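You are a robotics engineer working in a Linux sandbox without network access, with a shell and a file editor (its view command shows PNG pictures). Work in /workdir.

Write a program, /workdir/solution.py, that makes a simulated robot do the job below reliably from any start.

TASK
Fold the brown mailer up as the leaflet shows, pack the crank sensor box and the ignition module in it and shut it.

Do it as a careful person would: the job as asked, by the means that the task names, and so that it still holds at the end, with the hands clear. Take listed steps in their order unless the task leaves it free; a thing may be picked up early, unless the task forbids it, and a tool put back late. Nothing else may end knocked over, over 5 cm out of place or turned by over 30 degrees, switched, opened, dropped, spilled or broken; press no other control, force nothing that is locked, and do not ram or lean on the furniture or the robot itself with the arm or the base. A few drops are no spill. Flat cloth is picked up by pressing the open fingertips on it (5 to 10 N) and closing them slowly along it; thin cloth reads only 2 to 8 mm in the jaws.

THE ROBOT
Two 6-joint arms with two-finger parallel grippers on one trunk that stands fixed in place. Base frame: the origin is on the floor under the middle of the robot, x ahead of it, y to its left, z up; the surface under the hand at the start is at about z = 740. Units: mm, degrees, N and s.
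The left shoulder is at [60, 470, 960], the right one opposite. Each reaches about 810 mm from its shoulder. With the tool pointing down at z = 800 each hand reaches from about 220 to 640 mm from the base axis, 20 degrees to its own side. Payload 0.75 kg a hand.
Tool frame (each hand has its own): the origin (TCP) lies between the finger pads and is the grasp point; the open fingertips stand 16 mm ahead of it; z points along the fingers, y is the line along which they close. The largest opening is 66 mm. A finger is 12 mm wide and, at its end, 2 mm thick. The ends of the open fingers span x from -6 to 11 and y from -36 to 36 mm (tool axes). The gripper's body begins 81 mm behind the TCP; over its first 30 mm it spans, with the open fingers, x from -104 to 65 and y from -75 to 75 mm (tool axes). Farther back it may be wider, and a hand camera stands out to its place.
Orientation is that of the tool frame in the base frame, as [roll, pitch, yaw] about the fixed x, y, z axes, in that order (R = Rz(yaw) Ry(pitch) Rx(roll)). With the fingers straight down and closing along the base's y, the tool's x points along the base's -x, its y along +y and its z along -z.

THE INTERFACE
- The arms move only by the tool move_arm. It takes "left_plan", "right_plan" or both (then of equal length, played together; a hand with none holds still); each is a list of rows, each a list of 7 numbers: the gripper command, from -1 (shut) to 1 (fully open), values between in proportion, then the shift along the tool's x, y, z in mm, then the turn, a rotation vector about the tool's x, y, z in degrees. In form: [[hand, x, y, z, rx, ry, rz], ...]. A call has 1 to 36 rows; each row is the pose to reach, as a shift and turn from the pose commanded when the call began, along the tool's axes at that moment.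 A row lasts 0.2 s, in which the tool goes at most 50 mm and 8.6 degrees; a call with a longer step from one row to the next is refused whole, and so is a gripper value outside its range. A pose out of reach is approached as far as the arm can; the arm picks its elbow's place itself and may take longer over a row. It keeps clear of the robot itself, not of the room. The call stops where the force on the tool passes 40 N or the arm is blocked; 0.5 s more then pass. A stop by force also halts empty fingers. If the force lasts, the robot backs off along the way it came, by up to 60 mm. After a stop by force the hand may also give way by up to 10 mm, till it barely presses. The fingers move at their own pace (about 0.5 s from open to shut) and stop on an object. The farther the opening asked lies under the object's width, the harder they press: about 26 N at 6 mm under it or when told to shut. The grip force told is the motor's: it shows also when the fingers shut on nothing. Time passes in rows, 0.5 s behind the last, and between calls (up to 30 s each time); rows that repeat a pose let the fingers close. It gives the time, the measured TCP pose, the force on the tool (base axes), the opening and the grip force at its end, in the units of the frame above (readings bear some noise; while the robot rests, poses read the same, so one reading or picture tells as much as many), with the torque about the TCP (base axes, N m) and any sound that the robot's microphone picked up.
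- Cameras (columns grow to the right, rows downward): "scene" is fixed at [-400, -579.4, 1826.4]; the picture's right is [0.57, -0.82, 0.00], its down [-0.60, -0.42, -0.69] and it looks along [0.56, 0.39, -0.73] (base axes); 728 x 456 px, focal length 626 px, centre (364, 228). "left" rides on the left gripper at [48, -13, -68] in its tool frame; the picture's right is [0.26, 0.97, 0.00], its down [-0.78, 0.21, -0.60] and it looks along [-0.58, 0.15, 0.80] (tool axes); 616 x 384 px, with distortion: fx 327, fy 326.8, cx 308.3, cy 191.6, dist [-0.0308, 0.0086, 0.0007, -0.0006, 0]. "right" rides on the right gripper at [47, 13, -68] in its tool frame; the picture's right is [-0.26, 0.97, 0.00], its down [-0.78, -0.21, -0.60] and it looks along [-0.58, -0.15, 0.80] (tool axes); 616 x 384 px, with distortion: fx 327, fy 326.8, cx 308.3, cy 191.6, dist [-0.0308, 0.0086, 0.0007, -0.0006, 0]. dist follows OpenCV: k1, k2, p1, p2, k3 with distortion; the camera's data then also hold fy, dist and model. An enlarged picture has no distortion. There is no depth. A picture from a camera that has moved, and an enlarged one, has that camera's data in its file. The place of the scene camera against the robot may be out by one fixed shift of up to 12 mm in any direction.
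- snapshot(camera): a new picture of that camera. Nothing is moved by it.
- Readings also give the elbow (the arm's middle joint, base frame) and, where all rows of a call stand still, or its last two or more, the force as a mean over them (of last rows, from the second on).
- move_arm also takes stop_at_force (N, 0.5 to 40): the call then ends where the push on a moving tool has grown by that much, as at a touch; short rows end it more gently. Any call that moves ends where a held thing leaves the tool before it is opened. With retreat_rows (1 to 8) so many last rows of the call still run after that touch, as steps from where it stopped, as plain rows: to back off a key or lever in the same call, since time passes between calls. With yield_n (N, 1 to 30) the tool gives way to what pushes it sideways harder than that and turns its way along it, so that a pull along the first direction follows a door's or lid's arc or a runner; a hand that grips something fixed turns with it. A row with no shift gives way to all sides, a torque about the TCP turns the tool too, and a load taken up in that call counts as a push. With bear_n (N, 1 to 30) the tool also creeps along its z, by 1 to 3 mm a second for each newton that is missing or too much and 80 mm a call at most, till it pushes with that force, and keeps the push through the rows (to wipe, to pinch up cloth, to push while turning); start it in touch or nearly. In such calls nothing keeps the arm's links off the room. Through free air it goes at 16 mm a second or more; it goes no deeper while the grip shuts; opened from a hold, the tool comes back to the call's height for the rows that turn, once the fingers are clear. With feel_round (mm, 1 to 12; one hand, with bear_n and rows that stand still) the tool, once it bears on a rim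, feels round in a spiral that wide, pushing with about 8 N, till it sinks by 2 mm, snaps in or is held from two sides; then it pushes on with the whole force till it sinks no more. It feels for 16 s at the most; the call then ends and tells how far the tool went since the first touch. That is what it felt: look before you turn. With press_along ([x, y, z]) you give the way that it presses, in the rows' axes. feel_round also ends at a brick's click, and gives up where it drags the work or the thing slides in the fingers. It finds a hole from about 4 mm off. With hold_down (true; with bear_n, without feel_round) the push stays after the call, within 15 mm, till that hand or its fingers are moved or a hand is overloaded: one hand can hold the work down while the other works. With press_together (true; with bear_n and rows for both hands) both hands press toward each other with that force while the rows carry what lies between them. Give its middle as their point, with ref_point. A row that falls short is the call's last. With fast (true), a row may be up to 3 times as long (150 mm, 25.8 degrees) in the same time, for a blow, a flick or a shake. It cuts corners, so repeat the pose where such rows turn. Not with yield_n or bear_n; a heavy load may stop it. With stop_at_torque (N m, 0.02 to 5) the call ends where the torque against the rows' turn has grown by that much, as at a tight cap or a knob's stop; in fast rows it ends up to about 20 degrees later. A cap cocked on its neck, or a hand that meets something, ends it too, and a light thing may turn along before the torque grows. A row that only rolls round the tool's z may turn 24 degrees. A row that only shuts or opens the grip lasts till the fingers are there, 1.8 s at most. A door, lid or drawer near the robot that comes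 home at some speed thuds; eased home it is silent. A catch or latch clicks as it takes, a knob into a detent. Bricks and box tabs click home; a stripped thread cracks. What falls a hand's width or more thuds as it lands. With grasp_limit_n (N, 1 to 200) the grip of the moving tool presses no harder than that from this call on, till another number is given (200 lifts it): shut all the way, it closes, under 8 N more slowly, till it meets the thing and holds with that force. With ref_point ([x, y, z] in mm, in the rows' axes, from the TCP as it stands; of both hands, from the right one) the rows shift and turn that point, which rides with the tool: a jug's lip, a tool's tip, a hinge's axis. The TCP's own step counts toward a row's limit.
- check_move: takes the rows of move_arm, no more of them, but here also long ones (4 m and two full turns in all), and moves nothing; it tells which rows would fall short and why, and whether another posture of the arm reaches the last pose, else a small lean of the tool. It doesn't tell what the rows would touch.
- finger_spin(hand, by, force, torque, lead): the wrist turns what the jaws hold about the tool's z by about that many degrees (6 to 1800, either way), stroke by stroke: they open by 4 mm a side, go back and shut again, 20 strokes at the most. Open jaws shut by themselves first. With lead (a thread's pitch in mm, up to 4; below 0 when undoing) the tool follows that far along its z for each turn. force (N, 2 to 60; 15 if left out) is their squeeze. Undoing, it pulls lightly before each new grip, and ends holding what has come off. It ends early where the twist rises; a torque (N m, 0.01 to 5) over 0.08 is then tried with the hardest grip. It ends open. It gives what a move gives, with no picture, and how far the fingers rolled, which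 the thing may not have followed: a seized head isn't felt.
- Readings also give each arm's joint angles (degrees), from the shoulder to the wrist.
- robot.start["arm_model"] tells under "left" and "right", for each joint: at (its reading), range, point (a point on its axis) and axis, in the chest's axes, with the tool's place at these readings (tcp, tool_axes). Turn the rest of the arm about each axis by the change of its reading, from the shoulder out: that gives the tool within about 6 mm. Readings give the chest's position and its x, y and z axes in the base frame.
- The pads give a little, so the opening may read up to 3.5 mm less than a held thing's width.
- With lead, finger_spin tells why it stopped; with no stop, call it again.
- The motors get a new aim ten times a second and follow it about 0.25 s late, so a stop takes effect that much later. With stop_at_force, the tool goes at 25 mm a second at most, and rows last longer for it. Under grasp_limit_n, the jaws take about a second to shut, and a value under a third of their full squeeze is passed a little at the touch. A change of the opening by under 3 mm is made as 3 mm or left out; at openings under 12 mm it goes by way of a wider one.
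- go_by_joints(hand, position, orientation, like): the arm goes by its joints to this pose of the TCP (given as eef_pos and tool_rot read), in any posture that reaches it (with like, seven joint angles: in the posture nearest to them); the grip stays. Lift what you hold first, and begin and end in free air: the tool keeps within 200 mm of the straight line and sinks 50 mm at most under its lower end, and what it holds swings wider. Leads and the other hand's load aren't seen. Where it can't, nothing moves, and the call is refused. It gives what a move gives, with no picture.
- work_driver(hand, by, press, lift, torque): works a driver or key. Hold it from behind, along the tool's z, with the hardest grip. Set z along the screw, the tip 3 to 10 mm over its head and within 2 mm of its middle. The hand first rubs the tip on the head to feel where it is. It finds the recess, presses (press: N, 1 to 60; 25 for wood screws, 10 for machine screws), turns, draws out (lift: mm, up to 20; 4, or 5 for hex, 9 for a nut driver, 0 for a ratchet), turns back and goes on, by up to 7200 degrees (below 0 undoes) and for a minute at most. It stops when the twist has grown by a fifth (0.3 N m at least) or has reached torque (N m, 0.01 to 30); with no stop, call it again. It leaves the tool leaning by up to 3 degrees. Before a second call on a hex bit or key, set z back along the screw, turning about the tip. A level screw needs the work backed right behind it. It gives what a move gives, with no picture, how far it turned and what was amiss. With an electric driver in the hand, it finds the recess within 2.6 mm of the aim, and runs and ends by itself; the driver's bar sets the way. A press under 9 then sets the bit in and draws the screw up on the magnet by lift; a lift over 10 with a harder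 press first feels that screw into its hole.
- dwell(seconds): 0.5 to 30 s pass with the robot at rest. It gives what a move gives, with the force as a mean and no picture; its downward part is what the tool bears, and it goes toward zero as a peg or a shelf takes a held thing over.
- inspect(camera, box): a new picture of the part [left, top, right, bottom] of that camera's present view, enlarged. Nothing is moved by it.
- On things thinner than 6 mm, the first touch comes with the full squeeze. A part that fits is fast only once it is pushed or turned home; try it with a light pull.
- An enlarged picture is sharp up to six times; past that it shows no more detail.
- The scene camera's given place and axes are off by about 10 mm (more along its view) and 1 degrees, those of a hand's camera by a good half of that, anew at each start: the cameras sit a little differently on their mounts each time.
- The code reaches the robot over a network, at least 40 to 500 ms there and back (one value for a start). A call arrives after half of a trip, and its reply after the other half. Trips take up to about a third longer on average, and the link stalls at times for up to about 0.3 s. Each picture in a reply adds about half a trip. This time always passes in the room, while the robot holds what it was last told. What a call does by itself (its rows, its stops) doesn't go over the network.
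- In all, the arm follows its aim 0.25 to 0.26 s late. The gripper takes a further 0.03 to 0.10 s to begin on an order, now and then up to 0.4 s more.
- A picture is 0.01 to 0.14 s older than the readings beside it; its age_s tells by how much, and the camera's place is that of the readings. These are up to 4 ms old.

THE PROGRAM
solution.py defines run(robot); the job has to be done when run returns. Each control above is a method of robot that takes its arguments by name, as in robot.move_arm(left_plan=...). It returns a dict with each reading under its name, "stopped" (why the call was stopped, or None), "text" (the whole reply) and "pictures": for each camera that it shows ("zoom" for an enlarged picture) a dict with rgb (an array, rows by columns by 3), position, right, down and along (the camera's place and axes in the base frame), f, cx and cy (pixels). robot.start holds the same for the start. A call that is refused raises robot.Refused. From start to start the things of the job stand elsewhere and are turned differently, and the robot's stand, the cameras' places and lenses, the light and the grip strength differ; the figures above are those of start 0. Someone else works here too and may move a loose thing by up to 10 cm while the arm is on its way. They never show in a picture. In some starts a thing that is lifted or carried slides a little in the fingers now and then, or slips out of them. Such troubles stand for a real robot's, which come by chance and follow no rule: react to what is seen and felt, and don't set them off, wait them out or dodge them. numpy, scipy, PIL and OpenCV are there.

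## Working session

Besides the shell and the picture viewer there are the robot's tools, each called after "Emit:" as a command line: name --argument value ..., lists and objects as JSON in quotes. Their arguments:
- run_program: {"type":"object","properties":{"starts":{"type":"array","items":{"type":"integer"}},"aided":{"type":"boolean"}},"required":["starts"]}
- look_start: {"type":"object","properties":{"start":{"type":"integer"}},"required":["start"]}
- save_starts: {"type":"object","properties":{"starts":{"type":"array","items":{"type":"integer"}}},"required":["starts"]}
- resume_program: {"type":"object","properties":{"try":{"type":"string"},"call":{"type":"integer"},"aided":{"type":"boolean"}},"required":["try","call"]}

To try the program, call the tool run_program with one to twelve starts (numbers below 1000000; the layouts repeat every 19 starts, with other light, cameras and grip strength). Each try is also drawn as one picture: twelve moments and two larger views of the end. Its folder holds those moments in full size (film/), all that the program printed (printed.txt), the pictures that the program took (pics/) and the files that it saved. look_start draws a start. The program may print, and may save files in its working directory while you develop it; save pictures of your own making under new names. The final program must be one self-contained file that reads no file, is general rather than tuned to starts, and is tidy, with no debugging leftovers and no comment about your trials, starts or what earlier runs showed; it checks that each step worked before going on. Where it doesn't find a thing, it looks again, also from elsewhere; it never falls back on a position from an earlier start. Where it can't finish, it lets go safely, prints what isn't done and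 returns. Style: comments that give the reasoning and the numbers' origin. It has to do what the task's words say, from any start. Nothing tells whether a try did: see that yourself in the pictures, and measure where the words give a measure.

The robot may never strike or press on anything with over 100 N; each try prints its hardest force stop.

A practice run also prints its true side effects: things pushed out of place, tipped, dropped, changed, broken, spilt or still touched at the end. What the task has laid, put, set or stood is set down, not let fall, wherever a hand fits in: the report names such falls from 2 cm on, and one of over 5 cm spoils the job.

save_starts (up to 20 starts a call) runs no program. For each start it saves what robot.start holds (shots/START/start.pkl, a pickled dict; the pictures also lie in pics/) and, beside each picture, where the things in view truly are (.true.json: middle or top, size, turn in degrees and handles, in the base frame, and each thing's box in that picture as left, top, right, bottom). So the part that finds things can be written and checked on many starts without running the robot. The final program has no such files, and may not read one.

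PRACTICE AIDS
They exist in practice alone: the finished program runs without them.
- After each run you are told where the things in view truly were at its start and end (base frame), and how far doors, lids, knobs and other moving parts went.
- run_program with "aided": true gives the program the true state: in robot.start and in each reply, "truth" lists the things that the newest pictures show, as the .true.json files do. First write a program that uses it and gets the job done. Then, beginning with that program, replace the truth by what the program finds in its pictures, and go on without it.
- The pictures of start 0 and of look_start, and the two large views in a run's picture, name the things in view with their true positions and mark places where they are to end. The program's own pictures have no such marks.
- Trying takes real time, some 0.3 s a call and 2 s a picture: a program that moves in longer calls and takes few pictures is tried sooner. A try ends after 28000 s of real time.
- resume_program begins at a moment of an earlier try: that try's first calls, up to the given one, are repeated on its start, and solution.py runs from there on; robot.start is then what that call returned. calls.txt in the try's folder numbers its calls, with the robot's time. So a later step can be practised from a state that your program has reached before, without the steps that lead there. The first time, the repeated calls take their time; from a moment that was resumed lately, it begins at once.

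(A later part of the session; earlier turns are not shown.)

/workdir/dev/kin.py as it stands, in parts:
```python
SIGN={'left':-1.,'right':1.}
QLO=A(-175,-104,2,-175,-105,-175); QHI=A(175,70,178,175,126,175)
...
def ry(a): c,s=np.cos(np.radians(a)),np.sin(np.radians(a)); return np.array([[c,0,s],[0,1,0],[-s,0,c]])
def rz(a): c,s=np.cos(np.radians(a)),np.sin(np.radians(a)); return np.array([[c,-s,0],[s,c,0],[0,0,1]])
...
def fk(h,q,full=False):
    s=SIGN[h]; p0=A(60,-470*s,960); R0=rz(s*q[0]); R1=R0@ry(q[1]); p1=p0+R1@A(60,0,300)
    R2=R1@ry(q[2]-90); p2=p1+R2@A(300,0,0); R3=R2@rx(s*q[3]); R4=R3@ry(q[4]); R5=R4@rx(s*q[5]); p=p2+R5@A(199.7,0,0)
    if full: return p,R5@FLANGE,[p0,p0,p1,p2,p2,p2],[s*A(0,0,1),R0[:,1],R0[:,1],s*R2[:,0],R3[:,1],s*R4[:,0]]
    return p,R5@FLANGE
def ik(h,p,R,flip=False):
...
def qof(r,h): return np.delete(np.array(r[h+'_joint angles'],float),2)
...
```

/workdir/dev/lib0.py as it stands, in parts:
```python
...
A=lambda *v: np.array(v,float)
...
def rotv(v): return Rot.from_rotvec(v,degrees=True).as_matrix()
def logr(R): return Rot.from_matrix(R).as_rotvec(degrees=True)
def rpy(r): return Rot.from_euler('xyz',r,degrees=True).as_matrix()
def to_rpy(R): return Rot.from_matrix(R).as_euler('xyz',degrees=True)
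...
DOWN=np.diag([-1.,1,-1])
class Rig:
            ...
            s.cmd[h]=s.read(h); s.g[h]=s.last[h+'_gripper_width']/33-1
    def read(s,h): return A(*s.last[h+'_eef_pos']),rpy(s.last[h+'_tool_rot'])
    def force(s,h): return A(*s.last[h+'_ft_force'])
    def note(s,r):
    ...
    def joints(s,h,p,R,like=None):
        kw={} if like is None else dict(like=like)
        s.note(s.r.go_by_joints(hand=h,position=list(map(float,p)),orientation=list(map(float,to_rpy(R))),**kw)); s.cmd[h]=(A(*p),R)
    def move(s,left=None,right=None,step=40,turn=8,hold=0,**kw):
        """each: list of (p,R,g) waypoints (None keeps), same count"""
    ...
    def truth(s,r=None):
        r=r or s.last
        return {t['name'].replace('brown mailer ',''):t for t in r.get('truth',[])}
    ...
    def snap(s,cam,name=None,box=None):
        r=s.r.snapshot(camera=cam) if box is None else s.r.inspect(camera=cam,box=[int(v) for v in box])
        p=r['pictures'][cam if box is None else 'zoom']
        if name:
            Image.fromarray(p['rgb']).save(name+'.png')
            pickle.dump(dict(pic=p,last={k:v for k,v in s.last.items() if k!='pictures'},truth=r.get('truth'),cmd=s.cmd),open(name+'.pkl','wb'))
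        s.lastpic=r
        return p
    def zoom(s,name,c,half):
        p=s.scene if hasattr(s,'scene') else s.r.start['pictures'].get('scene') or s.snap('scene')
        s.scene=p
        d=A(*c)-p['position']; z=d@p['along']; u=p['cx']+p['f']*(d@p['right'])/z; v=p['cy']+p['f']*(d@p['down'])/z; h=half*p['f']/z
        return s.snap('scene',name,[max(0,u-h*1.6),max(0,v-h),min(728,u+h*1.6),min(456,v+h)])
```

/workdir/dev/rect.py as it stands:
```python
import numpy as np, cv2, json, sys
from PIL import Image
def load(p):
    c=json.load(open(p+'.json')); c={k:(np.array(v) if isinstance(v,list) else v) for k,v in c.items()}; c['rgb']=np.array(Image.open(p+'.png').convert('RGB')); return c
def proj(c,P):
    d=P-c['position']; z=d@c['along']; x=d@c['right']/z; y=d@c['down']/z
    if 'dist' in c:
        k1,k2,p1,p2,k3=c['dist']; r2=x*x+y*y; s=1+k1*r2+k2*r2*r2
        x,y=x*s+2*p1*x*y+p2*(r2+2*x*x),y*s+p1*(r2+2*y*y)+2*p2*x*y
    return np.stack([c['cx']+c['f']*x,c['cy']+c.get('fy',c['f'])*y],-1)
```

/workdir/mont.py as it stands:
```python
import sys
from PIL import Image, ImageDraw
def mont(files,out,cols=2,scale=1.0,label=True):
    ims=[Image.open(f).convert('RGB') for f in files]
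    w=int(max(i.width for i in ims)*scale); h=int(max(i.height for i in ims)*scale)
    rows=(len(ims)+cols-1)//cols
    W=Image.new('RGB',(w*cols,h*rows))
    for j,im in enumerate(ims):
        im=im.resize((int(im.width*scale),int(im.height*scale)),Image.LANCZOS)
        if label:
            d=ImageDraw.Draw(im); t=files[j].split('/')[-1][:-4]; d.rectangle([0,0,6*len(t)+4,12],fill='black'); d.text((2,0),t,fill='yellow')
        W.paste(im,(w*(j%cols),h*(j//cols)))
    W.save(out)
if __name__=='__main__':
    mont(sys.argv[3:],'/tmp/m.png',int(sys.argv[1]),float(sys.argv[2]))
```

```bash
cd /workdir
cat > dev/ctl.py <<'EOF'
TIP=A(3.3,0,16)
SAG=A(0,.16,.16,1.0,.5,0); PLAY=A(.26,.6,.4,.1,.1,.35)
def grav(h,q):
    p,R,P,Z=fk(h,q,True)
    ms=[(0.8,(P[1]+P[2])/2+A(0,0,30),2),(0.7,(P[2]+P[3])/2,3),(0.85,P[3]+R@A(-10,0,85),6)]
    return np.array([sum(np.cross(c-P[j],A(0,0,-9.81*m))@Z[j] for m,c,k in ms if j<k)/1000 for j in range(6)])
def ik_near(h,p,R,q0):
    best=None
    for flip in(False,True):
        q=ik(h,p,R,flip)
        if q is None: return None
        if best is None or np.abs(q-q0).sum()<np.abs(best-q0).sum(): best=q
    return best
class Ctl(Rig):
    """poses are (tip, R, opening mm) in the work frame W (blank frame), true geometry"""
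    def __init__(s,robot,dq,Wp,WR):
        Rig.__init__(s,robot); s.dq=dq; s.Wp=A(*Wp); s.WR=WR
        s.o={h:np.zeros(6) for h in SIGN}; s.bias={h:np.zeros(6) for h in SIGN}; s.des={}; s.qd={}
        for h in SIGN: s.resync(h)
    def resync(s,h):
        s.qd[h]=s.q(h); s.des[h]=(*s.tip(h),s.last[h+'_gripper_width']); s.o[h]*=0; s.bias[h]*=0
        s.cmd[h]=fk(h,s.qd[h]-SAG*grav(h,s.qd[h]))
    def q(s,h): return ik_near(h,*s.read(h),qof(s.last,h))
    def tip(s,h):
        p,R=fk(h,s.q(h)+s.dq[h]); return s.WR.T@(p+R@TIP-s.Wp),s.WR.T@R
    def motor(s,h,p,R,q0):
        q=ik_near(h,s.Wp+s.WR@(p-R@TIP),s.WR@R,q0)
        if q is None or np.any(q<QLO) or np.any(q>QHI): raise ValueError(f'out of reach {h} {p} {q}')
        return q-s.dq[h]
    def jump(s,h,p,R):
        q=s.motor(h,A(*p),R,A(50,10,90,0,60,0)); cp,cR=fk(h,q-SAG*grav(h,q))
        s.joints(h,cp,cR,like=list(map(float,np.insert(q,2,0)))); s.o[h]=np.clip(q-SAG*grav(h,q)-s.q(h)+SAG*grav(h,q),-PLAY,PLAY); s.qd[h]=q; s.des[h]=(A(*p),R,s.des[h][2]); s.bias[h]*=0
    def go(s,left=None,right=None,step=25,turn=6,hold=0,**kw):
        P={h:([w] if isinstance(w,tuple) else w) for h,w in(('left',left),('right',right)) if w is not None}
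        rows={h:[] for h in P}
        for i in range(max(map(len,P.values()))):
            nx={}
            for h,w in P.items():
                t=tuple(w[min(i,len(w)-1)]); t+=(None,)*(3-len(t)); nx[h]=tuple(c if v is None else (np.asarray(v,float) if j<2 else v) for j,(v,c) in enumerate(zip(t,s.des[h])))
            k=max(max(1,int(np.ceil(np.linalg.norm(nx[h][0]-s.des[h][0])/step)),int(np.ceil(np.linalg.norm(logr(s.des[h][1].T@nx[h][1]))/turn))) for h in P)
            for h in P:
                a,b=s.des[h],nx[h]; w=logr(a[1].T@b[1])
                for j in range(1,k+1):
                    f=j/k; q=s.motor(h,a[0]+f*(b[0]-a[0]),a[1]@rotv(w*f),s.qd[h])
                    s.o[h]=np.clip(s.o[h]+4*(q-s.qd[h]),-PLAY,PLAY); s.qd[h]=q
                    rows[h].append((*fk(h,q-SAG*grav(h,q)+s.o[h]+s.bias[h]),(a[2]+f*(b[2]-a[2]))/33-1))
                s.des[h]=b
        r=s.move(**rows,step=49,turn=8.5,hold=hold,**kw)
        if r['stopped']:
            for h in P: s.resync(h)
        return r
    def err(s,h): return s.tip(h)[0]-s.des[h][0]
    def settle(s,*hs,tol=1.0,n=3):
        for i in range(n):
            rows={}
            for h in hs:
                if np.linalg.norm(s.err(h))<tol: continue
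                q=s.qd[h]; e=q-s.q(h); big=np.abs(e)>A(.05,.05,.07,.15,.15,.5)
                s.bias[h]+=np.where(big,0.8*e,0)*(np.sign(e)*s.o[h]>0.9*PLAY)
                s.o[h]=np.where(big,np.sign(e)*PLAY,s.o[h])
                rows[h]=(*fk(h,q-SAG*grav(h,q)+s.o[h]+s.bias[h]),s.g[h])
            if not rows: return
            s.move(**rows,step=49,turn=8.5,hold=1)
    def st(s,tag,hs=('left','right')):
        o=f"{tag:9s} t={s.last['time']:.0f}"
        for h in hs: o+=f" | {h[0].upper()} {s.tip(h)[0]} e={s.err(h)} F={np.round(s.WR.T@s.force(h))} w={s.last[h+'_gripper_width']:.0f}"
        print(o,s.ang())
    def ang(s):
        T=s.truth(); o=''
        for n,t in sorted(T.items()):
            if 'now' in t and abs(t['now'])>0.5: o+=' '+''.join(w[0] for w in n.split()).upper()+f"={t['now']:.0f}"
        b=T.get('brown mailer')
        if b: o=f"B{np.round(s.WR.T@(A(*b['centre'])-s.Wp)).astype(int)}/{b['yaw']+90-to_rpy(s.WR)[2]:.0f}/{b['tilt']}"+o
        return o
    def see(s,name,c=(0,0,30),half=130): return s.zoom(name,s.Wp+s.WR@A(*c),half)
def aim(az,pitch,spin=0):
    """tool z heads to azimuth az, pitch below level; spin 0: jaws close sideways, camera underneath/near side"""
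    return rz(az)@ry(pitch-90)@DOWN@rz(spin)
DQ12={'left':A(.24,.02,-.06,.02,-.78,1.83),'right':A(1.14,.15,-.03,-2.1,-1.17,-.88)}
EOF
cat > dev/e3.py <<'EOF'
def run(robot):
    G=Ctl(robot,DQ12,(349,-57.7,740),rz(3.05))
    G.jump('left',(-60,230,150),aim(-90,60,90)); G.jump('right',(0,-60,150),aim(80,60,0))
    G.snap('scene')
    G.go(left=(None,None,66),right=((0,-40,15),None,0)); G.settle('right'); G.st('above')
    G.go(right=((0,-40,-5),),step=5); G.st('hold')
    # spatula: lower finger tip at f
    R=aim(-90,32,90); print(R)
    low=R[:,1]*np.sign(R[2,1])*34.5
    G.go(left=(A(-80,155,10)+low,R)); G.settle('left'); G.st('pre'); print(G.last['left_joint angles'])
    G.go(left=(A(-80,150,-3)+low,),step=4); G.st('down'); print('low tip',G.tip('left')[0]-low)
    G.see('a0',(-80,140,10),50)
    for y in(143,139,136,133,130):
        G.go(left=(A(-80,y,-3)+low,),step=2); G.st(f'y{y}'); print('low tip',G.tip('left')[0]-low)
    G.see('a1',(-80,140,10),50)
    for z in(0,3,6,10,15):
        G.go(left=(A(-80,130,z)+low,),step=2); G.st(f'z{z}'); print('low tip',G.tip('left')[0]-low)
    G.see('a2',(-80,140,10),50)
    G.go(left=(A(-80,120,15)+low,),step=2); G.st(f'in'); print('low tip',G.tip('left')[0]-low)
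    G.see('a3',(-80,140,10),50)
EOF
cat dev/lib0.py dev/kin.py dev/ctl.py dev/e3.py > solution.py
```

```text
(no output)
```

Emit:
run_program --starts '[12]' --aided true

```text
start 12: the program crashed; ended at 9 s after 5 calls; force stops 0; side effects: pk box is still touched; picture: runs/005_start12/film.png
truly, at the start (base frame, mm): brown mailer middle [349.0, -58.0, 741.0], turned -87.0 degrees; crank sensor box middle [336.0, -364.0, 749.0], turned 153.0 degrees; brown mailer inside top [353.0, -57.0, 743.0], turned -87.0 degrees; ignition module middle [399.0, 300.0, 748.0], turned -128.0 degrees; brown mailer left wall top middle [340.0, 102.0, 742.0], turned to -0.0 degrees (shut 90.0, open 0.0); brown mailer left outer wall middle [342.0, 67.0, 742.0], turned to -0.0 degrees (shut 90.0, open 0.0); brown mailer left inner wall middle [338.0, 136.0, 742.0], turned to -0.0 degrees (shut 90.0, open 0.0); brown mailer left front ear middle [259.0, 51.0, 742.0], turned to -0.0 degrees (shut 90.0, open 0.0); brown mailer left back ear middle [427.0, 60.0, 741.0], turned to 0.0 degrees (shut 90.0, open 0.0); brown mailer front wall middle [264.0, -62.0, 741.0], turned to 0.0 degrees (shut 90.0, open 0.0); brown mailer back wall middle [434.0, -53.0, 741.0], turned to -0.0 degrees (shut 90.0, open 0.0); brown mailer left lid wing middle [513.0, 57.0, 741.0], turned to 0.0 degrees (shut 90.0, open 0.0); brown mailer right inner wall middle [359.0, -252.0, 741.0], turned to -0.0 degrees (shut 90.0, open 0.0); brown mailer right wall top middle [358.0, -217.0, 741.0], turned to -0.0 degrees (shut 90.0, open 0.0); brown mailer right outer wall middle [356.0, -183.0, 741.0], turned to -0.0 degrees (shut 90.0, open 0.0); brown mailer right front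 ear middle [271.0, -176.0, 741.0], turned to -0.0 degrees (shut 90.0, open 0.0)
truly, at the end (base frame, mm): brown mailer middle [352.0, -53.0, 741.0], turned -87.0 degrees; crank sensor box middle [336.0, -364.0, 749.0], turned 153.0 degrees; brown mailer inside top [356.0, -53.0, 743.0], turned -87.0 degrees; ignition module middle [399.0, 300.0, 748.0], turned -128.0 degrees; brown mailer right outer wall middle [357.0, -178.0, 742.0], turned to 0.0 degrees (shut 90.0, open 0.0); brown mailer front wall middle [267.0, -57.0, 742.0], turned to 0.0 degrees (shut 90.0, open 0.0); brown mailer back wall middle [437.0, -50.0, 742.0], turned to 0.0 degrees (shut 90.0, open 0.0); brown mailer right back ear middle [441.0, -163.0, 742.0], turned to 0.0 degrees (shut 90.0, open 0.0); brown mailer right inner wall middle [360.0, -247.0, 742.0], turned to -0.0 degrees (shut 90.0, open 0.0); brown mailer left outer wall middle [346.0, 72.0, 742.0], turned to 0.0 degrees (shut 90.0, open 0.0); brown mailer lid middle [521.0, -46.0, 742.0], turned to 0.0 degrees (shut 90.0, open 0.0); brown mailer left front ear middle [263.0, 57.0, 742.0], turned to 0.0 degrees (shut 90.0, open 0.0); brown mailer right lid wing middle [526.0, -151.0, 742.0], turned to 0.0 degrees (shut 90.0, open 0.0); brown mailer left back ear middle [431.0, 64.0, 742.0], turned to 0.0 degrees (shut 90.0, open 0.0); brown mailer left inner wall middle [343.0, 141.0, 742.0], turned to 0.0 degrees (shut 90.0, open 0.0); brown mailer left wall top middle [345.0, 106.0, 742.0], turned to 0.0 degrees (shut 90.0, open 0.0)
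truly, parts that move: brown mailer left wall top turns from 90 (shut) to 0 (open) degrees: -0 at the start, -0 to -0 on the way, 0 at the end; brown mailer left outer wall turns from 90 (shut) to 0 (open) degrees: -0 at the start, -0 to -0 on the way, 0 at the end; brown mailer left inner wall turns from 90 (shut) to 0 (open) degrees: -0 at the start, -0 to -0 on the way, 0 at the end; brown mailer left front ear turns from 90 (shut) to 0 (open) degrees: -0 at the start, -0 to -0 on the way, 0 at the end; brown mailer left back ear turns from 90 (shut) to 0 (open) degrees: 0 at the start, 0 to 0 on the way, 0 at the end; brown mailer front wall turns from 90 (shut) to 0 (open) degrees: 0 at the start, 0 to 0 on the way, 0 at the end; brown mailer back wall turns from 90 (shut) to 0 (open) degrees: -0 at the start, -0 to -0 on the way, 0 at the end; brown mailer left lid wing turns from 90 (shut) to 0 (open) degrees: 0 at the start, 0 to 0 on the way, 0 at the end
above     t=8 | L [-60.2 229.9 150.3] e=[-0.2 -0.1  0.3] F=[ 2. -1. -1.] w=66 | R [  0.1 -40.2  14.6] e=[ 0.1 -0.2 -0.4] F=[-3. -2.  2.] w=0 B[0 0 1]/-0/0
hold      t=9 | L [-60.2 229.9 150.3] e=[-0.2 -0.1  0.3] F=[ 2. -2. -1.] w=66 | R [  3.5 -34.6   6.1] e=[ 3.5  5.4 11.1] F=[-4. -7. 15.] w=0 B[3 5 1]/-0/0
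[[ 1.   0.   0. ]
 [ 0.  -0.5 -0.8]
 [-0.   0.8 -0.5]]
Traceback (most recent call last):
  File "solution.py", line 205, in run
    G.go(left=(A(-80,155,10)+low,R)); G.settle('left'); G.st('pre'); print(G.last['left_joint angles'])
    ~~~~^^^^^^^^^^^^^^^^^^^^^^^^^^^^
  File "solution.py", line 160, in go
    f=j/k; q=s.motor(h,a[0]+f*(b[0]-a[0]),a[1]@rotv(w*f),s.qd[h])
             ~~~~~~~^^^^^^^^^^^^^^^^^^^^^^^^^^^^^^^^^^^^^^^^^^^^^
  File "solution.py", line 144, in motor
    if q is None or np.any(q<QLO) or np.any(q>QHI): raise ValueError(f'out of reach {h} {p} {q}')
                                                    ^^^^^^^^^^^^^^^^^^^^^^^^^^^^^^^^^^^^^^^^^^^^^
ValueError: out of reach left [-63.3 214.5 131.5] [  43.6    1.4  132.8   52.5   29.5 -176.4]
```

```bash
cd /workdir; python3 - <<'EOF'
import sys,json; sys.path.insert(0,'dev')
from rect import *
tiles=[]
for i in range(19):
    c=load(f'shots/{i}/pics/000_scene')
    S=0.36
    xs=np.arange(900,50,-1/S); ys=np.arange(500,-500,-1/S)
    Y,X=np.meshgrid(ys,xs); P=np.stack([X,Y,0*X+740],-1)
    uv=proj(c,P).astype(np.float32); im=cv2.remap(c['rgb'],uv[...,0],uv[...,1],cv2.INTER_LINEAR)
    for x in range(200,900,200): cv2.line(im,(0,int((900-x)*S)),(400,int((900-x)*S)),(255,0,0),1)
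    cv2.line(im,(int(500*S),0),(int(500*S),400),(255,0,0),1)
    # platform edge guess
    for x0,col in((160,(0,255,0)),):
        e=proj(c,np.array([[x0,-600,833.],[x0,600,833.]]))
        pts=[]
        for y in(-600,600):
            d=np.array([x0,y,833.])-c['position']; q=c['position']+d*(740-c['position'][2])/d[2]; pts.append((int((500-q[1])*S),int((900-q[0])*S)))
        cv2.line(im,*pts,col,1)
    cv2.putText(im,str(i),(3,15),0,0.5,(255,255,0)); tiles.append(im)
tiles.append(tiles[0]*0)
Image.fromarray(np.vstack([np.hstack(tiles[k:k+4]) for k in range(0,20,4)])).save('/tmp/m.png')
EOF
```

```text
(no output)
```

View /tmp/m.png

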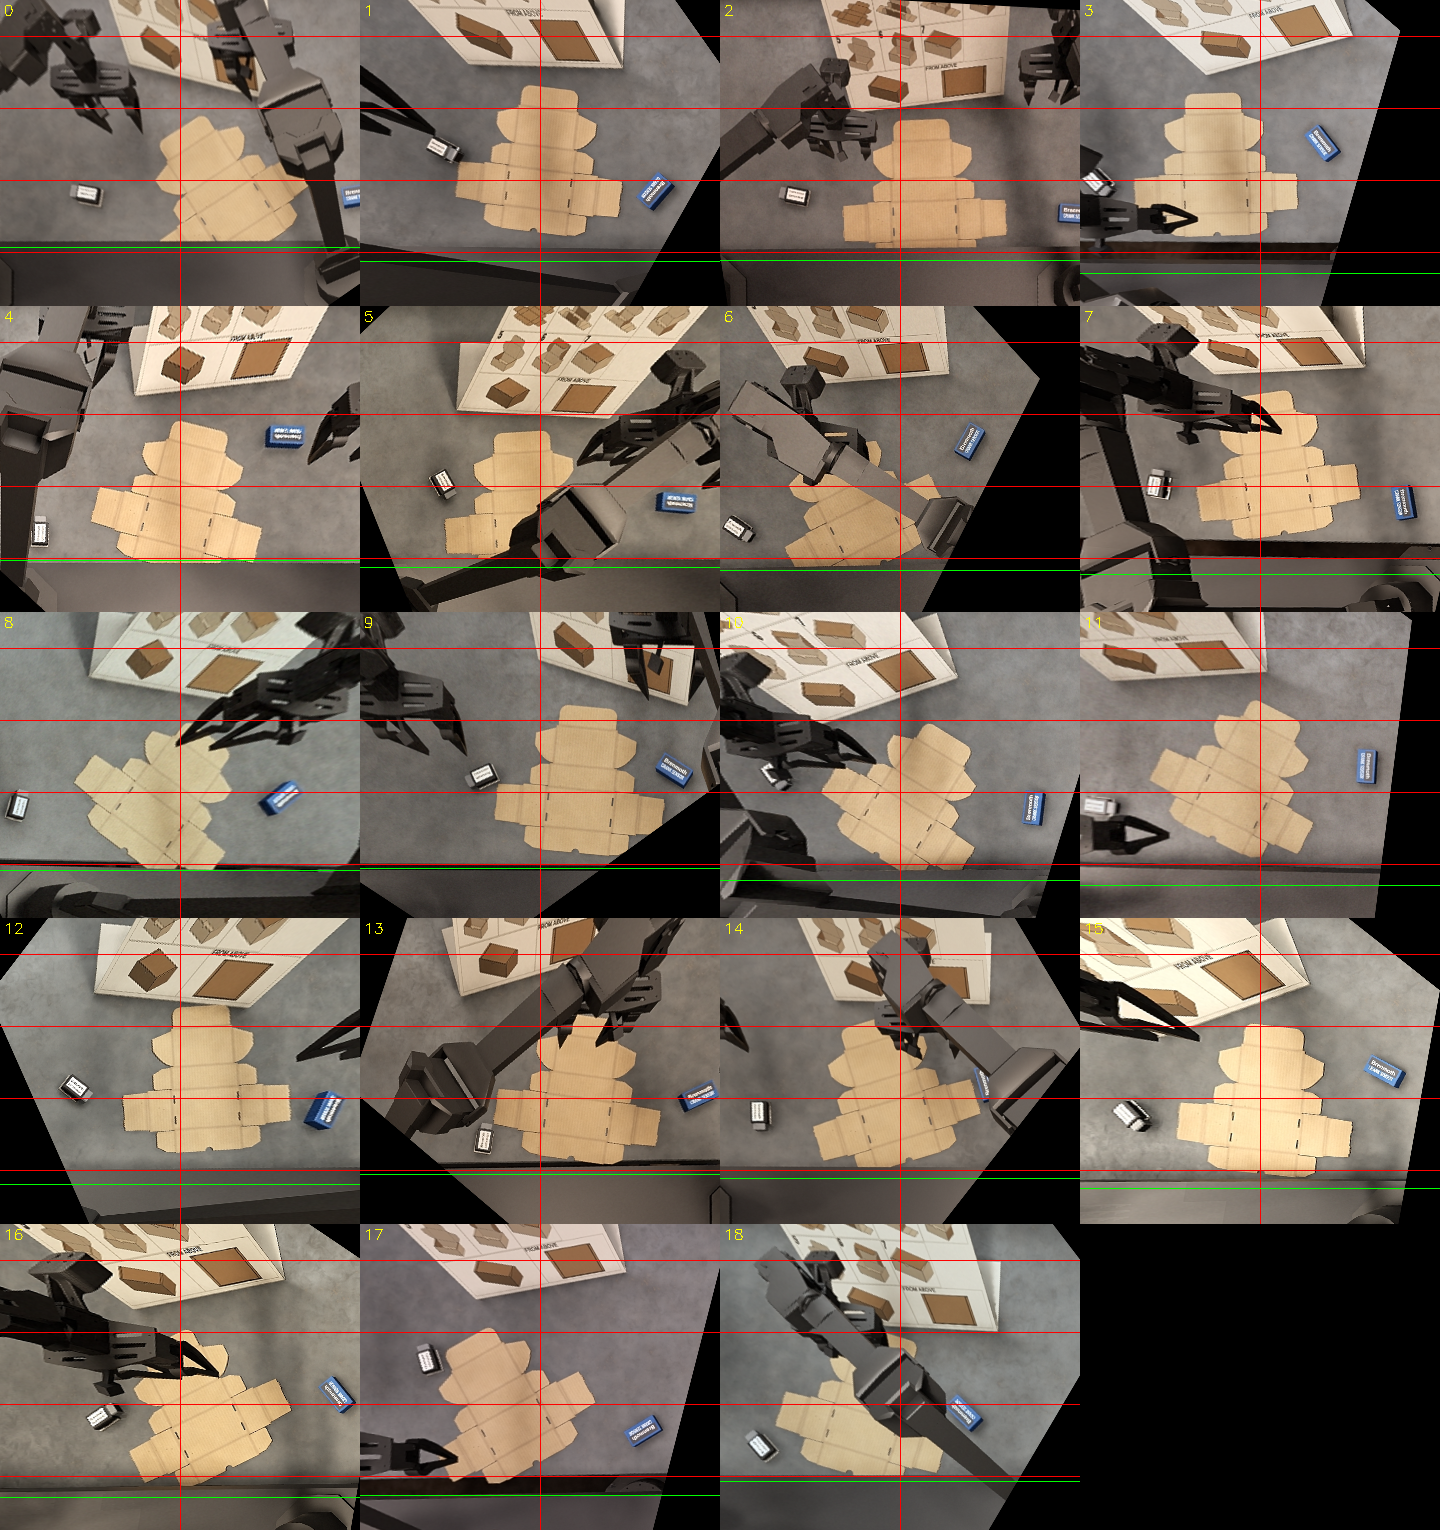

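```bash
cd /workdir
python3 - <<'EOF'
s=open('/workdir/dev/ctl.py').read()
s=s.replace("s.des={}; s.qd={}","s.des={}; s.qd={}; s.F={h:np.zeros(3) for h in SIGN}")
s=s.replace("s.o[h]*=0; s.bias[h]*=0\n","s.o[h]*=0; s.bias[h]*=0; s.F[h]=np.zeros(3)\n")
s=s.replace("rows[h].append((*fk(h,q-SAG*grav(h,q)+s.o[h]+s.bias[h]),","rows[h].append((*fk(h,s.aimq(h)),")
s=s.replace("    def go(s,","""    def aimq(s,h):
        q=s.qd[h]; o=s.o[h]; d=0
        if s.F[h].any():
            p,R,P,Z=fk(h,q,True); t=p+R@TIP; d=SOFT*np.array([np.cross(t-c,s.WR@s.F[h])@z for c,z in zip(P,Z)])/1000
            o=np.clip(o+8*d,-PLAY,PLAY)
        return q-SAG*grav(h,q)+o+d+s.bias[h]
    def press(s,h,F,n=2):
        F0=s.F[h]; rows=[]
        for i in range(1,n+1): s.F[h]=F0+(A(*F)-F0)*i/n; rows.append((*fk(h,s.aimq(h)),s.g[h]))
        return s.move(**{h:rows},step=49,turn=8.5)
    def go(s,""")
s=s.replace("PLAY=A(","SOFT=A(.16,.16,.16,1.0,.5,1.0); PLAY=A(")
open('/workdir/dev/ctl.py','w').write(s)
EOF
cat > dev/dry.py <<'EOF'
import sys,pickle,numpy as np,os,json
src=open(sys.argv[1]).read(); g={}; exec(compile(src,sys.argv[1],'exec'),g); globals().update({k:v for k,v in g.items() if not k.startswith('__')})
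start=int(sys.argv[2]) if len(sys.argv)>2 else 12
def hand_pts(w):
    P=[]
    for sg in(-1,1):
        for z,x0,x1,yi,yo in[(16,-1.6,8.3,0.3,1.6),(-10,-10,15,2.5,12),(-34,-19,21,4.6,23),(-52,-27,30,6,26),(-81,-17,23,5,24)]:
            P+=[(x,sg*(w/2+y),z) for x in(x0,x1) for y in(yi,yo)]
    P+=[(x,y,z) for x in(-18,22) for y in np.linspace(-75,75,7) for z in(-81,-106)]
    P+=[(x,y,z) for x in(-25,25) for y in(-22,22) for z in(-130,-165,-200,-225)]
    P+=[(x,y,z) for x,z in[(-95,-104),(-106,-131),(-63,-147),(-55,-118)] for y in(-22,0,22)]
    P+=[(x,y,z) for x,z in[(58,-62),(68,-80),(45,-72)] for y in(-24,0,24)]
    return np.array(P,float)
class Fake:
    class Refused(Exception): pass
    def __init__(s):
        s.start=pickle.load(open(f'/workdir/shots/{start}/start.pkl','rb')); s.t=0; s.n=0; s.seen=set()
        s.q={h:qof(s.start,h) for h in SIGN}; s.c={h:s.q[h]-SAG*grav(h,s.q[h]) for h in SIGN}; s.w={h:66. for h in SIGN}
        s.start['truth']=s.truth=json.load(open(f'/workdir/shots/{start}/pics/000_scene.true.json'))['things']
    def rep(s):
        r=dict(stopped=None,text='',time=s.t,pictures={},truth=s.truth)
        for h in SIGN:
            p,R=fk(h,s.q[h]); r.update({h+'_eef_pos':list(p),h+'_tool_rot':list(to_rpy(R)),h+'_joint angles':list(np.insert(s.q[h],2,0)),h+'_ft_force':[0,0,0],h+'_gripper_width':s.w[h],h+'_gripper_force':0})
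        return r
    def warn(s,k,m):
        if (k,s.n) not in s.seen: s.seen.add((k,s.n)); print(f'!! call {s.n}:',k,m)
    def set(s,h,p,R,like=None):
        c=ik_near(h,p,R,s.c[h] if like is None else like)
        if c is None: s.warn(h+' reach',p); return
        if like is None and np.abs(c-s.c[h]).max()>25: s.warn(h+' joint jump',(s.c[h],c))
        s.c[h]=c; t=c+SAG*grav(h,c); s.q[h]=np.clip(s.q[h],t-PLAY,t+PLAY)
    def check(s):
        W={}
        for h in SIGN:
            p,R=fk(h,s.q[h]+DQ12[h]); P=W[h]=hand_pts(s.w[h])@R.T+p
            if P[16:20,2].min()<742 or P[36:,2].min()<744: s.warn(h+' body at table',P[36:,2].min())
            if ((P[:,0]<188)&(P[:,2]<840)).any(): s.warn(h+' stand',P[(P[:,0]<188)&(P[:,2]<840)][0])
        d=np.linalg.norm(W['left'][:,None]-W['right'][None],axis=2)
        if d.min()<22: s.warn('hands near',(d.min().round(),np.unravel_index(d.argmin(),d.shape)))
    def move_arm(s,left_plan=None,right_plan=None,**kw):
        s.n+=1; P={h:w for h,w in(('left',left_plan),('right',right_plan)) if w}; c0={h:fk(h,s.c[h]) for h in P}
        N=len(next(iter(P.values()))); assert N<=36
        for i in range(N):
            for h in P:
                r=np.array(P[h][i]); s.set(h,c0[h][0]+c0[h][1]@r[1:4],c0[h][1]@rotv(r[4:])); s.w[h]=(r[0]+1)*33
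            s.check()
        s.t+=0.2*N+0.8; return s.rep()
    def go_by_joints(s,hand,position,orientation,like=None):
        s.n+=1; s.set(hand,A(*position),rpy(orientation),np.delete(np.array(like),2) if like else s.c[hand]); s.t+=2; s.check(); return s.rep()
    def dwell(s,seconds): s.n+=1; s.t+=seconds; return s.rep()
    def snapshot(s,camera): s.n+=1; return dict(pictures={camera:s.start['pictures'][camera]},truth=s.truth)
    def inspect(s,camera,box): s.n+=1; return dict(pictures={'zoom':s.start['pictures'][camera]},truth=s.truth)
os.makedirs('/tmp/dry',exist_ok=True); os.chdir('/tmp/dry')
if len(sys.argv)<=3: g['print']=lambda *a,**k:None
f=Fake(); g['run'](f); print('dry ok',f.n,'calls',round(f.t),'s')
EOF
cat > mk.sh <<'EOF'
#!/bin/bash
cd /workdir; cat dev/lib0.py dev/kin.py dev/ctl.py dev/$1.py > solution.py; python3 dev/dry.py solution.py ${2:-12} $3 2>&1 | tail -25
EOF
chmod +x mk.sh
sed -i 's/aim(-90,60,90)/aim(-90,60,-90)/; s/aim(-90,32,90); print(R)/aim(-90,32,-90)/; s/G.go(right=((0,-40,-5),),step=5); G.st(.hold.)/G.go(right=((0,-40,5),),step=5); G.press("right",(0,0,-8)); G.st("hold")/' dev/e3.py; ./mk.sh e3
```

```text
dry ok 23 calls 26 s
```

Emit:
run_program --starts '[12]' --aided true

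```text
start 12: the program ran to its end; ended at 26 s after 23 calls; force stops 0; side effects: pk box is still touched; picture: runs/006_start12/film.png
truly, at the start (base frame, mm): brown mailer middle [349.0, -58.0, 741.0], turned -87.0 degrees; crank sensor box middle [336.0, -364.0, 749.0], turned 153.0 degrees; brown mailer inside top [353.0, -57.0, 743.0], turned -87.0 degrees; ignition module middle [399.0, 300.0, 748.0], turned -128.0 degrees; brown mailer left wall top middle [340.0, 102.0, 742.0], turned to -0.0 degrees (shut 90.0, open 0.0); brown mailer left outer wall middle [342.0, 67.0, 742.0], turned to -0.0 degrees (shut 90.0, open 0.0); brown mailer left inner wall middle [338.0, 136.0, 742.0], turned to -0.0 degrees (shut 90.0, open 0.0); brown mailer left front ear middle [259.0, 51.0, 742.0], turned to -0.0 degrees (shut 90.0, open 0.0); brown mailer left back ear middle [427.0, 60.0, 741.0], turned to 0.0 degrees (shut 90.0, open 0.0); brown mailer front wall middle [264.0, -62.0, 741.0], turned to 0.0 degrees (shut 90.0, open 0.0); brown mailer back wall middle [434.0, -53.0, 741.0], turned to -0.0 degrees (shut 90.0, open 0.0); brown mailer left lid wing middle [513.0, 57.0, 741.0], turned to 0.0 degrees (shut 90.0, open 0.0); brown mailer right inner wall middle [359.0, -252.0, 741.0], turned to -0.0 degrees (shut 90.0, open 0.0); brown mailer right wall top middle [358.0, -217.0, 741.0], turned to -0.0 degrees (shut 90.0, open 0.0); brown mailer right outer wall middle [356.0, -183.0, 741.0], turned to -0.0 degrees (shut 90.0, open 0.0); brown mailer right front ear middle [271.0, -176.0, 741.0], turned to -0.0 degrees (shut 90.0, open 0.0)
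truly, at the end (base frame, mm): brown mailer middle [347.0, -60.0, 741.0], turned -84.0 degrees; ignition module middle [399.0, 300.0, 748.0], turned -128.0 degrees; brown mailer left front ear middle [251.0, 44.0, 742.0], turned to 0.1 degrees (shut 90.0, open 0.0); brown mailer right outer wall middle [361.0, -185.0, 742.0], turned to 0.0 degrees (shut 90.0, open 0.0); brown mailer left outer wall middle [333.0, 64.0, 741.0], turned to -0.0 degrees (shut 90.0, open 0.0); brown mailer left wall top middle [330.0, 99.0, 742.0], turned to 0.0 degrees (shut 90.0, open 0.0); brown mailer front wall middle [262.0, -70.0, 742.0], turned to 0.0 degrees (shut 90.0, open 0.0); brown mailer back wall middle [432.0, -51.0, 741.0], turned to 0.0 degrees (shut 90.0, open 0.0); brown mailer right back ear middle [443.0, -164.0, 742.0], turned to 0.0 degrees (shut 90.0, open 0.0); brown mailer right front ear middle [276.0, -183.0, 742.0], turned to 0.0 degrees (shut 90.0, open 0.0); brown mailer left inner wall middle [326.0, 133.0, 742.0], turned to 0.0 degrees (shut 90.0, open 0.0); brown mailer right inner wall middle [368.0, -253.0, 742.0], turned to -0.0 degrees (shut 90.0, open 0.0); brown mailer left back ear middle [418.0, 62.0, 742.0], turned to 0.0 degrees (shut 90.0, open 0.0); brown mailer lid middle [516.0, -42.0, 741.0], turned to -0.0 degrees (shut 90.0, open 0.0); brown mailer right lid wing middle [527.0, -146.0, 742.0], turned to 0.0 degrees (shut 90.0, open 0.0); brown mailer left lid wing middle [504.0, 63.0, 742.0], turned to 0.0 degrees (shut 90.0, open 0.0)
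truly, parts that move: brown mailer left wall top turns from 90 (shut) to 0 (open) degrees: -0 at the start, -0 to -0 on the way, 0 at the end; brown mailer left outer wall turns from 90 (shut) to 0 (open) degrees: -0 at the start, -0 to -0 on the way, -0 at the end; brown mailer left inner wall turns from 90 (shut) to 0 (open) degrees: -0 at the start, -0 to -0 on the way, 0 at the end; brown mailer left front ear turns from 90 (shut) to 0 (open) degrees: -0 at the start, -0 to 0.1 on the way, 0.1 at the end; brown mailer left back ear turns from 90 (shut) to 0 (open) degrees: 0 at the start, 0 to 0 on the way, 0 at the end; brown mailer front wall turns from 90 (shut) to 0 (open) degrees: 0 at the start, 0 to 0 on the way, 0 at the end; brown mailer back wall turns from 90 (shut) to 0 (open) degrees: -0 at the start, -0 to -0 on the way, 0 at the end; brown mailer left lid wing turns from 90 (shut) to 0 (open) degrees: 0 at the start, 0 to 0 on the way, 0 at the end
229.1 151. ] e=[ 0.7 -0.9  1. ] F=[ 2. -3. -1.] w=66 | R [  1.3 -38.4   5.9] e=[1.3 1.6 0.9] F=[2. 1. 8.] w=0 B[0 1 1]/-0/0
pre       t=10 | L [-79.4 136.9  39.4] e=[0.6 0.2 0.1] F=[-0.  2.  2.] w=66 | R [  1.2 -38.5   5.8] e=[1.2 1.5 0.8] F=[1. 1. 8.] w=0 B[0 1 1]/-0/0
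[47.1, 31.7, 0.0, 132.6, 131.4, 47.1, -78.1]
down      t=12 | L [-77.6 132.3  29.8] e=[2.4 0.5 3.5] F=[-3.  9. 12.] w=65 | R [  1.4 -38.6   5.8] e=[1.4 1.4 0.8] F=[2. 1. 8.] w=0 B[0 1 1]/-0/0
low tip [-77.6 150.5   0.5]
y143      t=13 | L [-75.2 127.3  29.5] e=[4.8 2.6 3.2] F=[-3. 10. 12.] w=65 | R [  1.4 -38.6   5.8] e=[1.4 1.4 0.8] F=[1. 0. 9.] w=0 B[0 1 1]/-0/0
low tip [-75.2 145.6   0.2]
y139      t=14 | L [-74.3 122.8  29.7] e=[5.7 2.1 3.4] F=[-1. 10. 11.] w=65 | R [  1.4 -38.6   5.8] e=[1.4 1.4 0.8] F=[ 0. -1.  9.] w=0 B[0 1 1]/-0/0
low tip [-74.3 141.1   0.4]
y136      t=15 | L [-72.7 120.5  30. ] e=[7.3 2.8 3.7] F=[-1. 10.  9.] w=65 | R [  1.3 -39.    5.9] e=[1.3 1.  0.9] F=[-0. -4. 12.] w=0 B[-1  0  1]/1/0
low tip [-72.7 138.8   0.7]
y133      t=16 | L [-73.2 118.1  29.6] e=[6.8 3.3 3.3] F=[-1.  8.  9.] w=65 | R [  1.1 -39.6   5.6] e=[1.1 0.4 0.6] F=[-1. -4. 13.] w=0 B[-2 -1  1]/2/0
low tip [-73.2 136.3   0.3]
y130      t=18 | L [-73.6 115.8  29.8] e=[6.4 4.1 3.5] F=[-3.  8. 10.] w=66 | R [  1.4 -40.4   5.8] e=[ 1.4 -0.4  0.8] F=[-1. -5. 13.] w=0 B[-2 -2  1]/3/0
low tip [-73.6 134.1   0.5]
z0        t=19 | L [-76.6 114.8  30. ] e=[3.4 3.  0.7] F=[ 1.  2. -1.] w=66 | R [  1.6 -40.7   5.8] e=[ 1.6 -0.7  0.8] F=[-2. -4. 14.] w=0 B[-2 -2  1]/3/0
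low tip [-76.6 133.    0.7]
z3        t=20 | L [-80.1 114.7  30.6] e=[-0.1  3.  -1.7] F=[ 1.  0. -4.] w=66 | R [  1.7 -40.6   5.8] e=[ 1.7 -0.6  0.8] F=[-1. -5. 13.] w=0 B[-2 -2  1]/3/0
low tip [-80.1 133.    1.3]
z6        t=21 | L [-81.6 113.4  33.5] e=[-1.6  1.6 -1.8] F=[ 1. -1. -3.] w=66 | R [  1.6 -40.6   5.8] e=[ 1.6 -0.6  0.8] F=[ 0. -4. 13.] w=0 B[-2 -2  1]/3/0
low tip [-81.6 131.6   4.2]
z10       t=22 | L [-80.1 112.   39.7] e=[-0.1  0.3  0.5] F=[-1. -1. -3.] w=66 | R [  1.7 -40.6   5.8] e=[ 1.7 -0.6  0.8] F=[-0. -4. 12.] w=0 B[-2 -2  1]/3/0
low tip [-80.1 130.3  10.5]
z15       t=23 | L [-80.9 111.8  44.6] e=[-0.9  0.   0.3] F=[ 1. -1. -3.] w=66 | R [  1.6 -40.6   5.8] e=[ 1.6 -0.6  0.8] F=[-1. -3. 11.] w=0 B[-2 -2  1]/3/0
low tip [-80.9 130.   15.3]
in        t=25 | L [-80.1 102.   43.9] e=[-0.1  0.3 -0.3] F=[-2.  2.  1.] w=66 | R [  1.7 -40.6   5.8] e=[ 1.7 -0.6  0.8] F=[-1. -3. 12.] w=0 B[-2 -2  1]/3/0
low tip [-80.1 120.3  14.7]
```

```bash
cd /workdir/runs/006_start12; python3 ../../mont.py 2 0.8 a0.png a1.png a2.png film/08*.png
```

```text
(no output)
```

View /tmp/m.png

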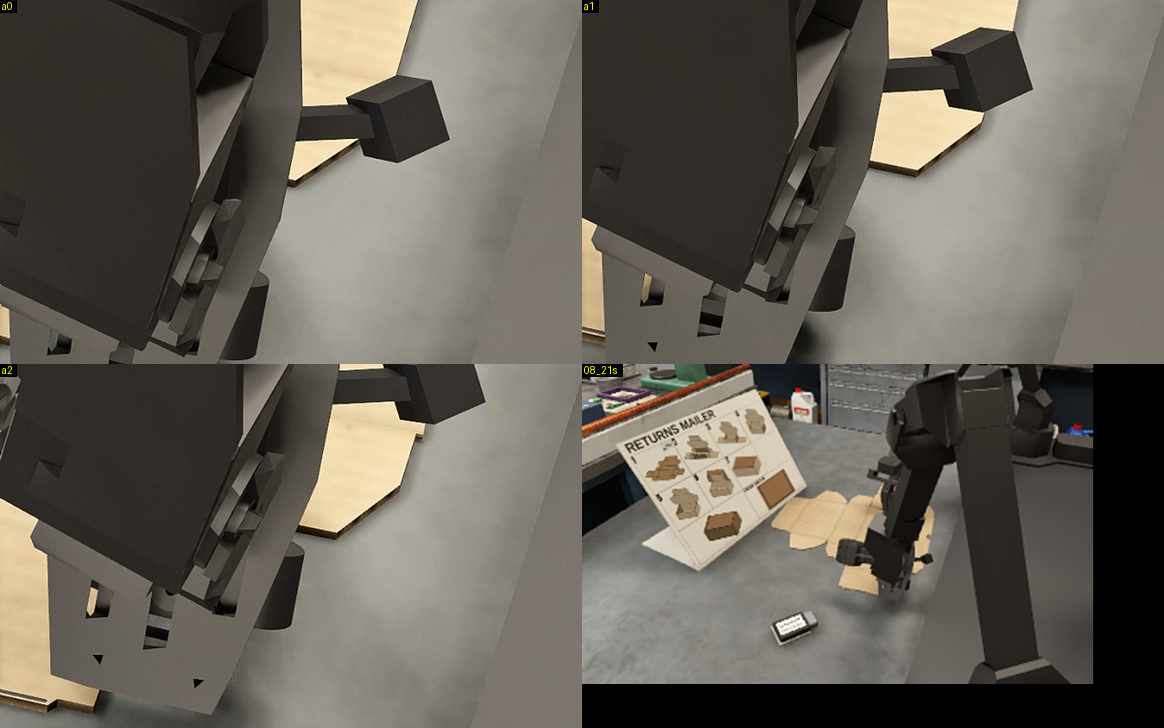

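```bash
cd /workdir; cat >> dev/lib0.py <<'EOF'
_log=open('log.txt','w')
def print(*a):
    _log.write(' '.join(map(str,a))+'\n'); _log.flush()
EOF
sed -i "s/^if len(sys.argv)<=3: g\['print'\].*/g['_log']=open('log.txt','w')/; s/if not k.startswith('__')})/if not k.startswith('__') and k!='print'})/" dev/dry.py
cat > dev/e4.py <<'EOF'
def run(robot):
    G=Ctl(robot,DQ12,(349,-57.7,740),rz(3.05)); H=('right',)
    G.jump('left',(0,60,150),aim(-90,90,0)); G.jump('right',(0,-250,150),aim(90,50,90))
    G.snap('scene')
    G.go(left=((0,50,12),None,66)); G.settle('left'); G.go(left=((0,50,3),),step=5); G.press('left',(0,0,-12)); G.st('hold')
    R=aim(90,32,90); low=R[:,1]*np.sign(R[2,1])*34.5
    def st(t): G.st(t,H); print('     low tip',G.tip('right')[0]-low)
    G.go(right=(A(0,-235,10)+low,R)); G.settle('right'); st('pre'); print(G.last['right_joint angles'])
    G.go(right=(A(0,-232,0.5)+low,),step=4); st('down')
    G.go(right=(A(0,-223,0.5)+low,),step=3); st('edge'); G.snap('right','b0')
    for f in(3,6,10):
        G.press('right',(0,f,-2)); st(f'push{f}')
    G.snap('right','b1')
    G.press('right',(0,6,0))
    for z in(2,4,7,10,15,20,30):
        G.go(right=(A(0,-93-np.sqrt(130**2-z*z),z)+low,),step=2); st(f'z{z}')
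        if z in(7,20): G.snap('right',f'b2_{z}')
    G.press('right',(0,0,0)); st('nopush')
    G.go(right=(A(0,-240,30)+low,),step=5); st('off')
    G.snap('right','b3')
EOF
./mk.sh e4
```

```text
dry ok 27 calls 30 s
```

Emit:
run_program --starts '[12]' --aided true

```text
start 12: the program ran to its end; ended at 35 s after 33 calls; force stops 0; side effects: pk box is still touched; picture: runs/007_start12/film.png
truly, at the start (base frame, mm): brown mailer middle [349.0, -58.0, 741.0], turned -87.0 degrees; crank sensor box middle [336.0, -364.0, 749.0], turned 153.0 degrees; brown mailer inside top [353.0, -57.0, 743.0], turned -87.0 degrees; ignition module middle [399.0, 300.0, 748.0], turned -128.0 degrees; brown mailer left wall top middle [340.0, 102.0, 742.0], turned to -0.0 degrees (shut 90.0, open 0.0); brown mailer left outer wall middle [342.0, 67.0, 742.0], turned to -0.0 degrees (shut 90.0, open 0.0); brown mailer left inner wall middle [338.0, 136.0, 742.0], turned to -0.0 degrees (shut 90.0, open 0.0); brown mailer left front ear middle [259.0, 51.0, 742.0], turned to -0.0 degrees (shut 90.0, open 0.0); brown mailer left back ear middle [427.0, 60.0, 741.0], turned to 0.0 degrees (shut 90.0, open 0.0); brown mailer front wall middle [264.0, -62.0, 741.0], turned to 0.0 degrees (shut 90.0, open 0.0); brown mailer back wall middle [434.0, -53.0, 741.0], turned to -0.0 degrees (shut 90.0, open 0.0); brown mailer left lid wing middle [513.0, 57.0, 741.0], turned to 0.0 degrees (shut 90.0, open 0.0); brown mailer right inner wall middle [359.0, -252.0, 741.0], turned to -0.0 degrees (shut 90.0, open 0.0); brown mailer right wall top middle [358.0, -217.0, 741.0], turned to -0.0 degrees (shut 90.0, open 0.0); brown mailer right outer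 wall middle [356.0, -183.0, 741.0], turned to -0.0 degrees (shut 90.0, open 0.0); brown mailer right front ear middle [271.0, -176.0, 741.0], turned to -0.0 degrees (shut 90.0, open 0.0)
truly, at the end (base frame, mm): brown mailer middle [349.0, -58.0, 741.0], turned -87.0 degrees; crank sensor box middle [334.0, -356.0, 749.0], turned 155.0 degrees; brown mailer inside top [353.0, -58.0, 743.0], turned -87.0 degrees; ignition module middle [399.0, 300.0, 748.0], turned -128.0 degrees; brown mailer right inner wall middle [359.0, -252.0, 742.0], turned to -0.0 degrees (shut 90.0, open 0.0); brown mailer left outer wall middle [342.0, 67.0, 741.0], turned to 0.0 degrees (shut 90.0, open 0.0); brown mailer front wall middle [264.0, -62.0, 741.0], turned to 0.0 degrees (shut 90.0, open 0.0); brown mailer back wall middle [434.0, -53.0, 741.0], turned to -0.0 degrees (shut 90.0, open 0.0); brown mailer right wall top middle [358.0, -217.0, 742.0], turned to -0.0 degrees (shut 90.0, open 0.0); brown mailer left front ear middle [259.0, 51.0, 741.0], turned to 0.0 degrees (shut 90.0, open 0.0); brown mailer left back ear middle [427.0, 60.0, 742.0], turned to 0.0 degrees (shut 90.0, open 0.0); brown mailer left wall top middle [340.0, 102.0, 742.0], turned to -0.0 degrees (shut 90.0, open 0.0); brown mailer right outer wall middle [356.0, -183.0, 742.0], turned to -0.0 degrees (shut 90.0, open 0.0); brown mailer left inner wall middle [338.0, 136.0, 742.0], turned to -0.0 degrees (shut 90.0, open 0.0); brown mailer right back ear middle [439.0, -167.0, 742.0], turned to -0.0 degrees (shut 90.0, open 0.0); brown mailer right front ear middle [271.0, -176.0, 742.0], turned to 0.0 degrees (shut 90.0, open 0.0)
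truly, parts that move: brown mailer left wall top turns from 90 (shut) to 0 (open) degrees: -0 at the start, -0 to -0 on the way, -0 at the end; brown mailer left outer wall turns from 90 (shut) to 0 (open) degrees: -0 at the start, -0 to -0 on the way, 0 at the end; brown mailer left inner wall turns from 90 (shut) to 0 (open) degrees: -0 at the start, -0 to -0 on the way, -0 at the end; brown mailer left front ear turns from 90 (shut) to 0 (open) degrees: -0 at the start, -0 to -0 on the way, 0 at the end; brown mailer left back ear turns from 90 (shut) to 0 (open) degrees: 0 at the start, 0 to 0 on the way, 0 at the end; brown mailer front wall turns from 90 (shut) to 0 (open) degrees: 0 at the start, 0 to 0 on the way, 0 at the end; brown mailer back wall turns from 90 (shut) to 0 (open) degrees: -0 at the start, -0 to -0 on the way, -0 at the end; brown mailer left lid wing turns from 90 (shut) to 0 (open) degrees: 0 at the start, 0 to 0 on the way, 0 at the end
```

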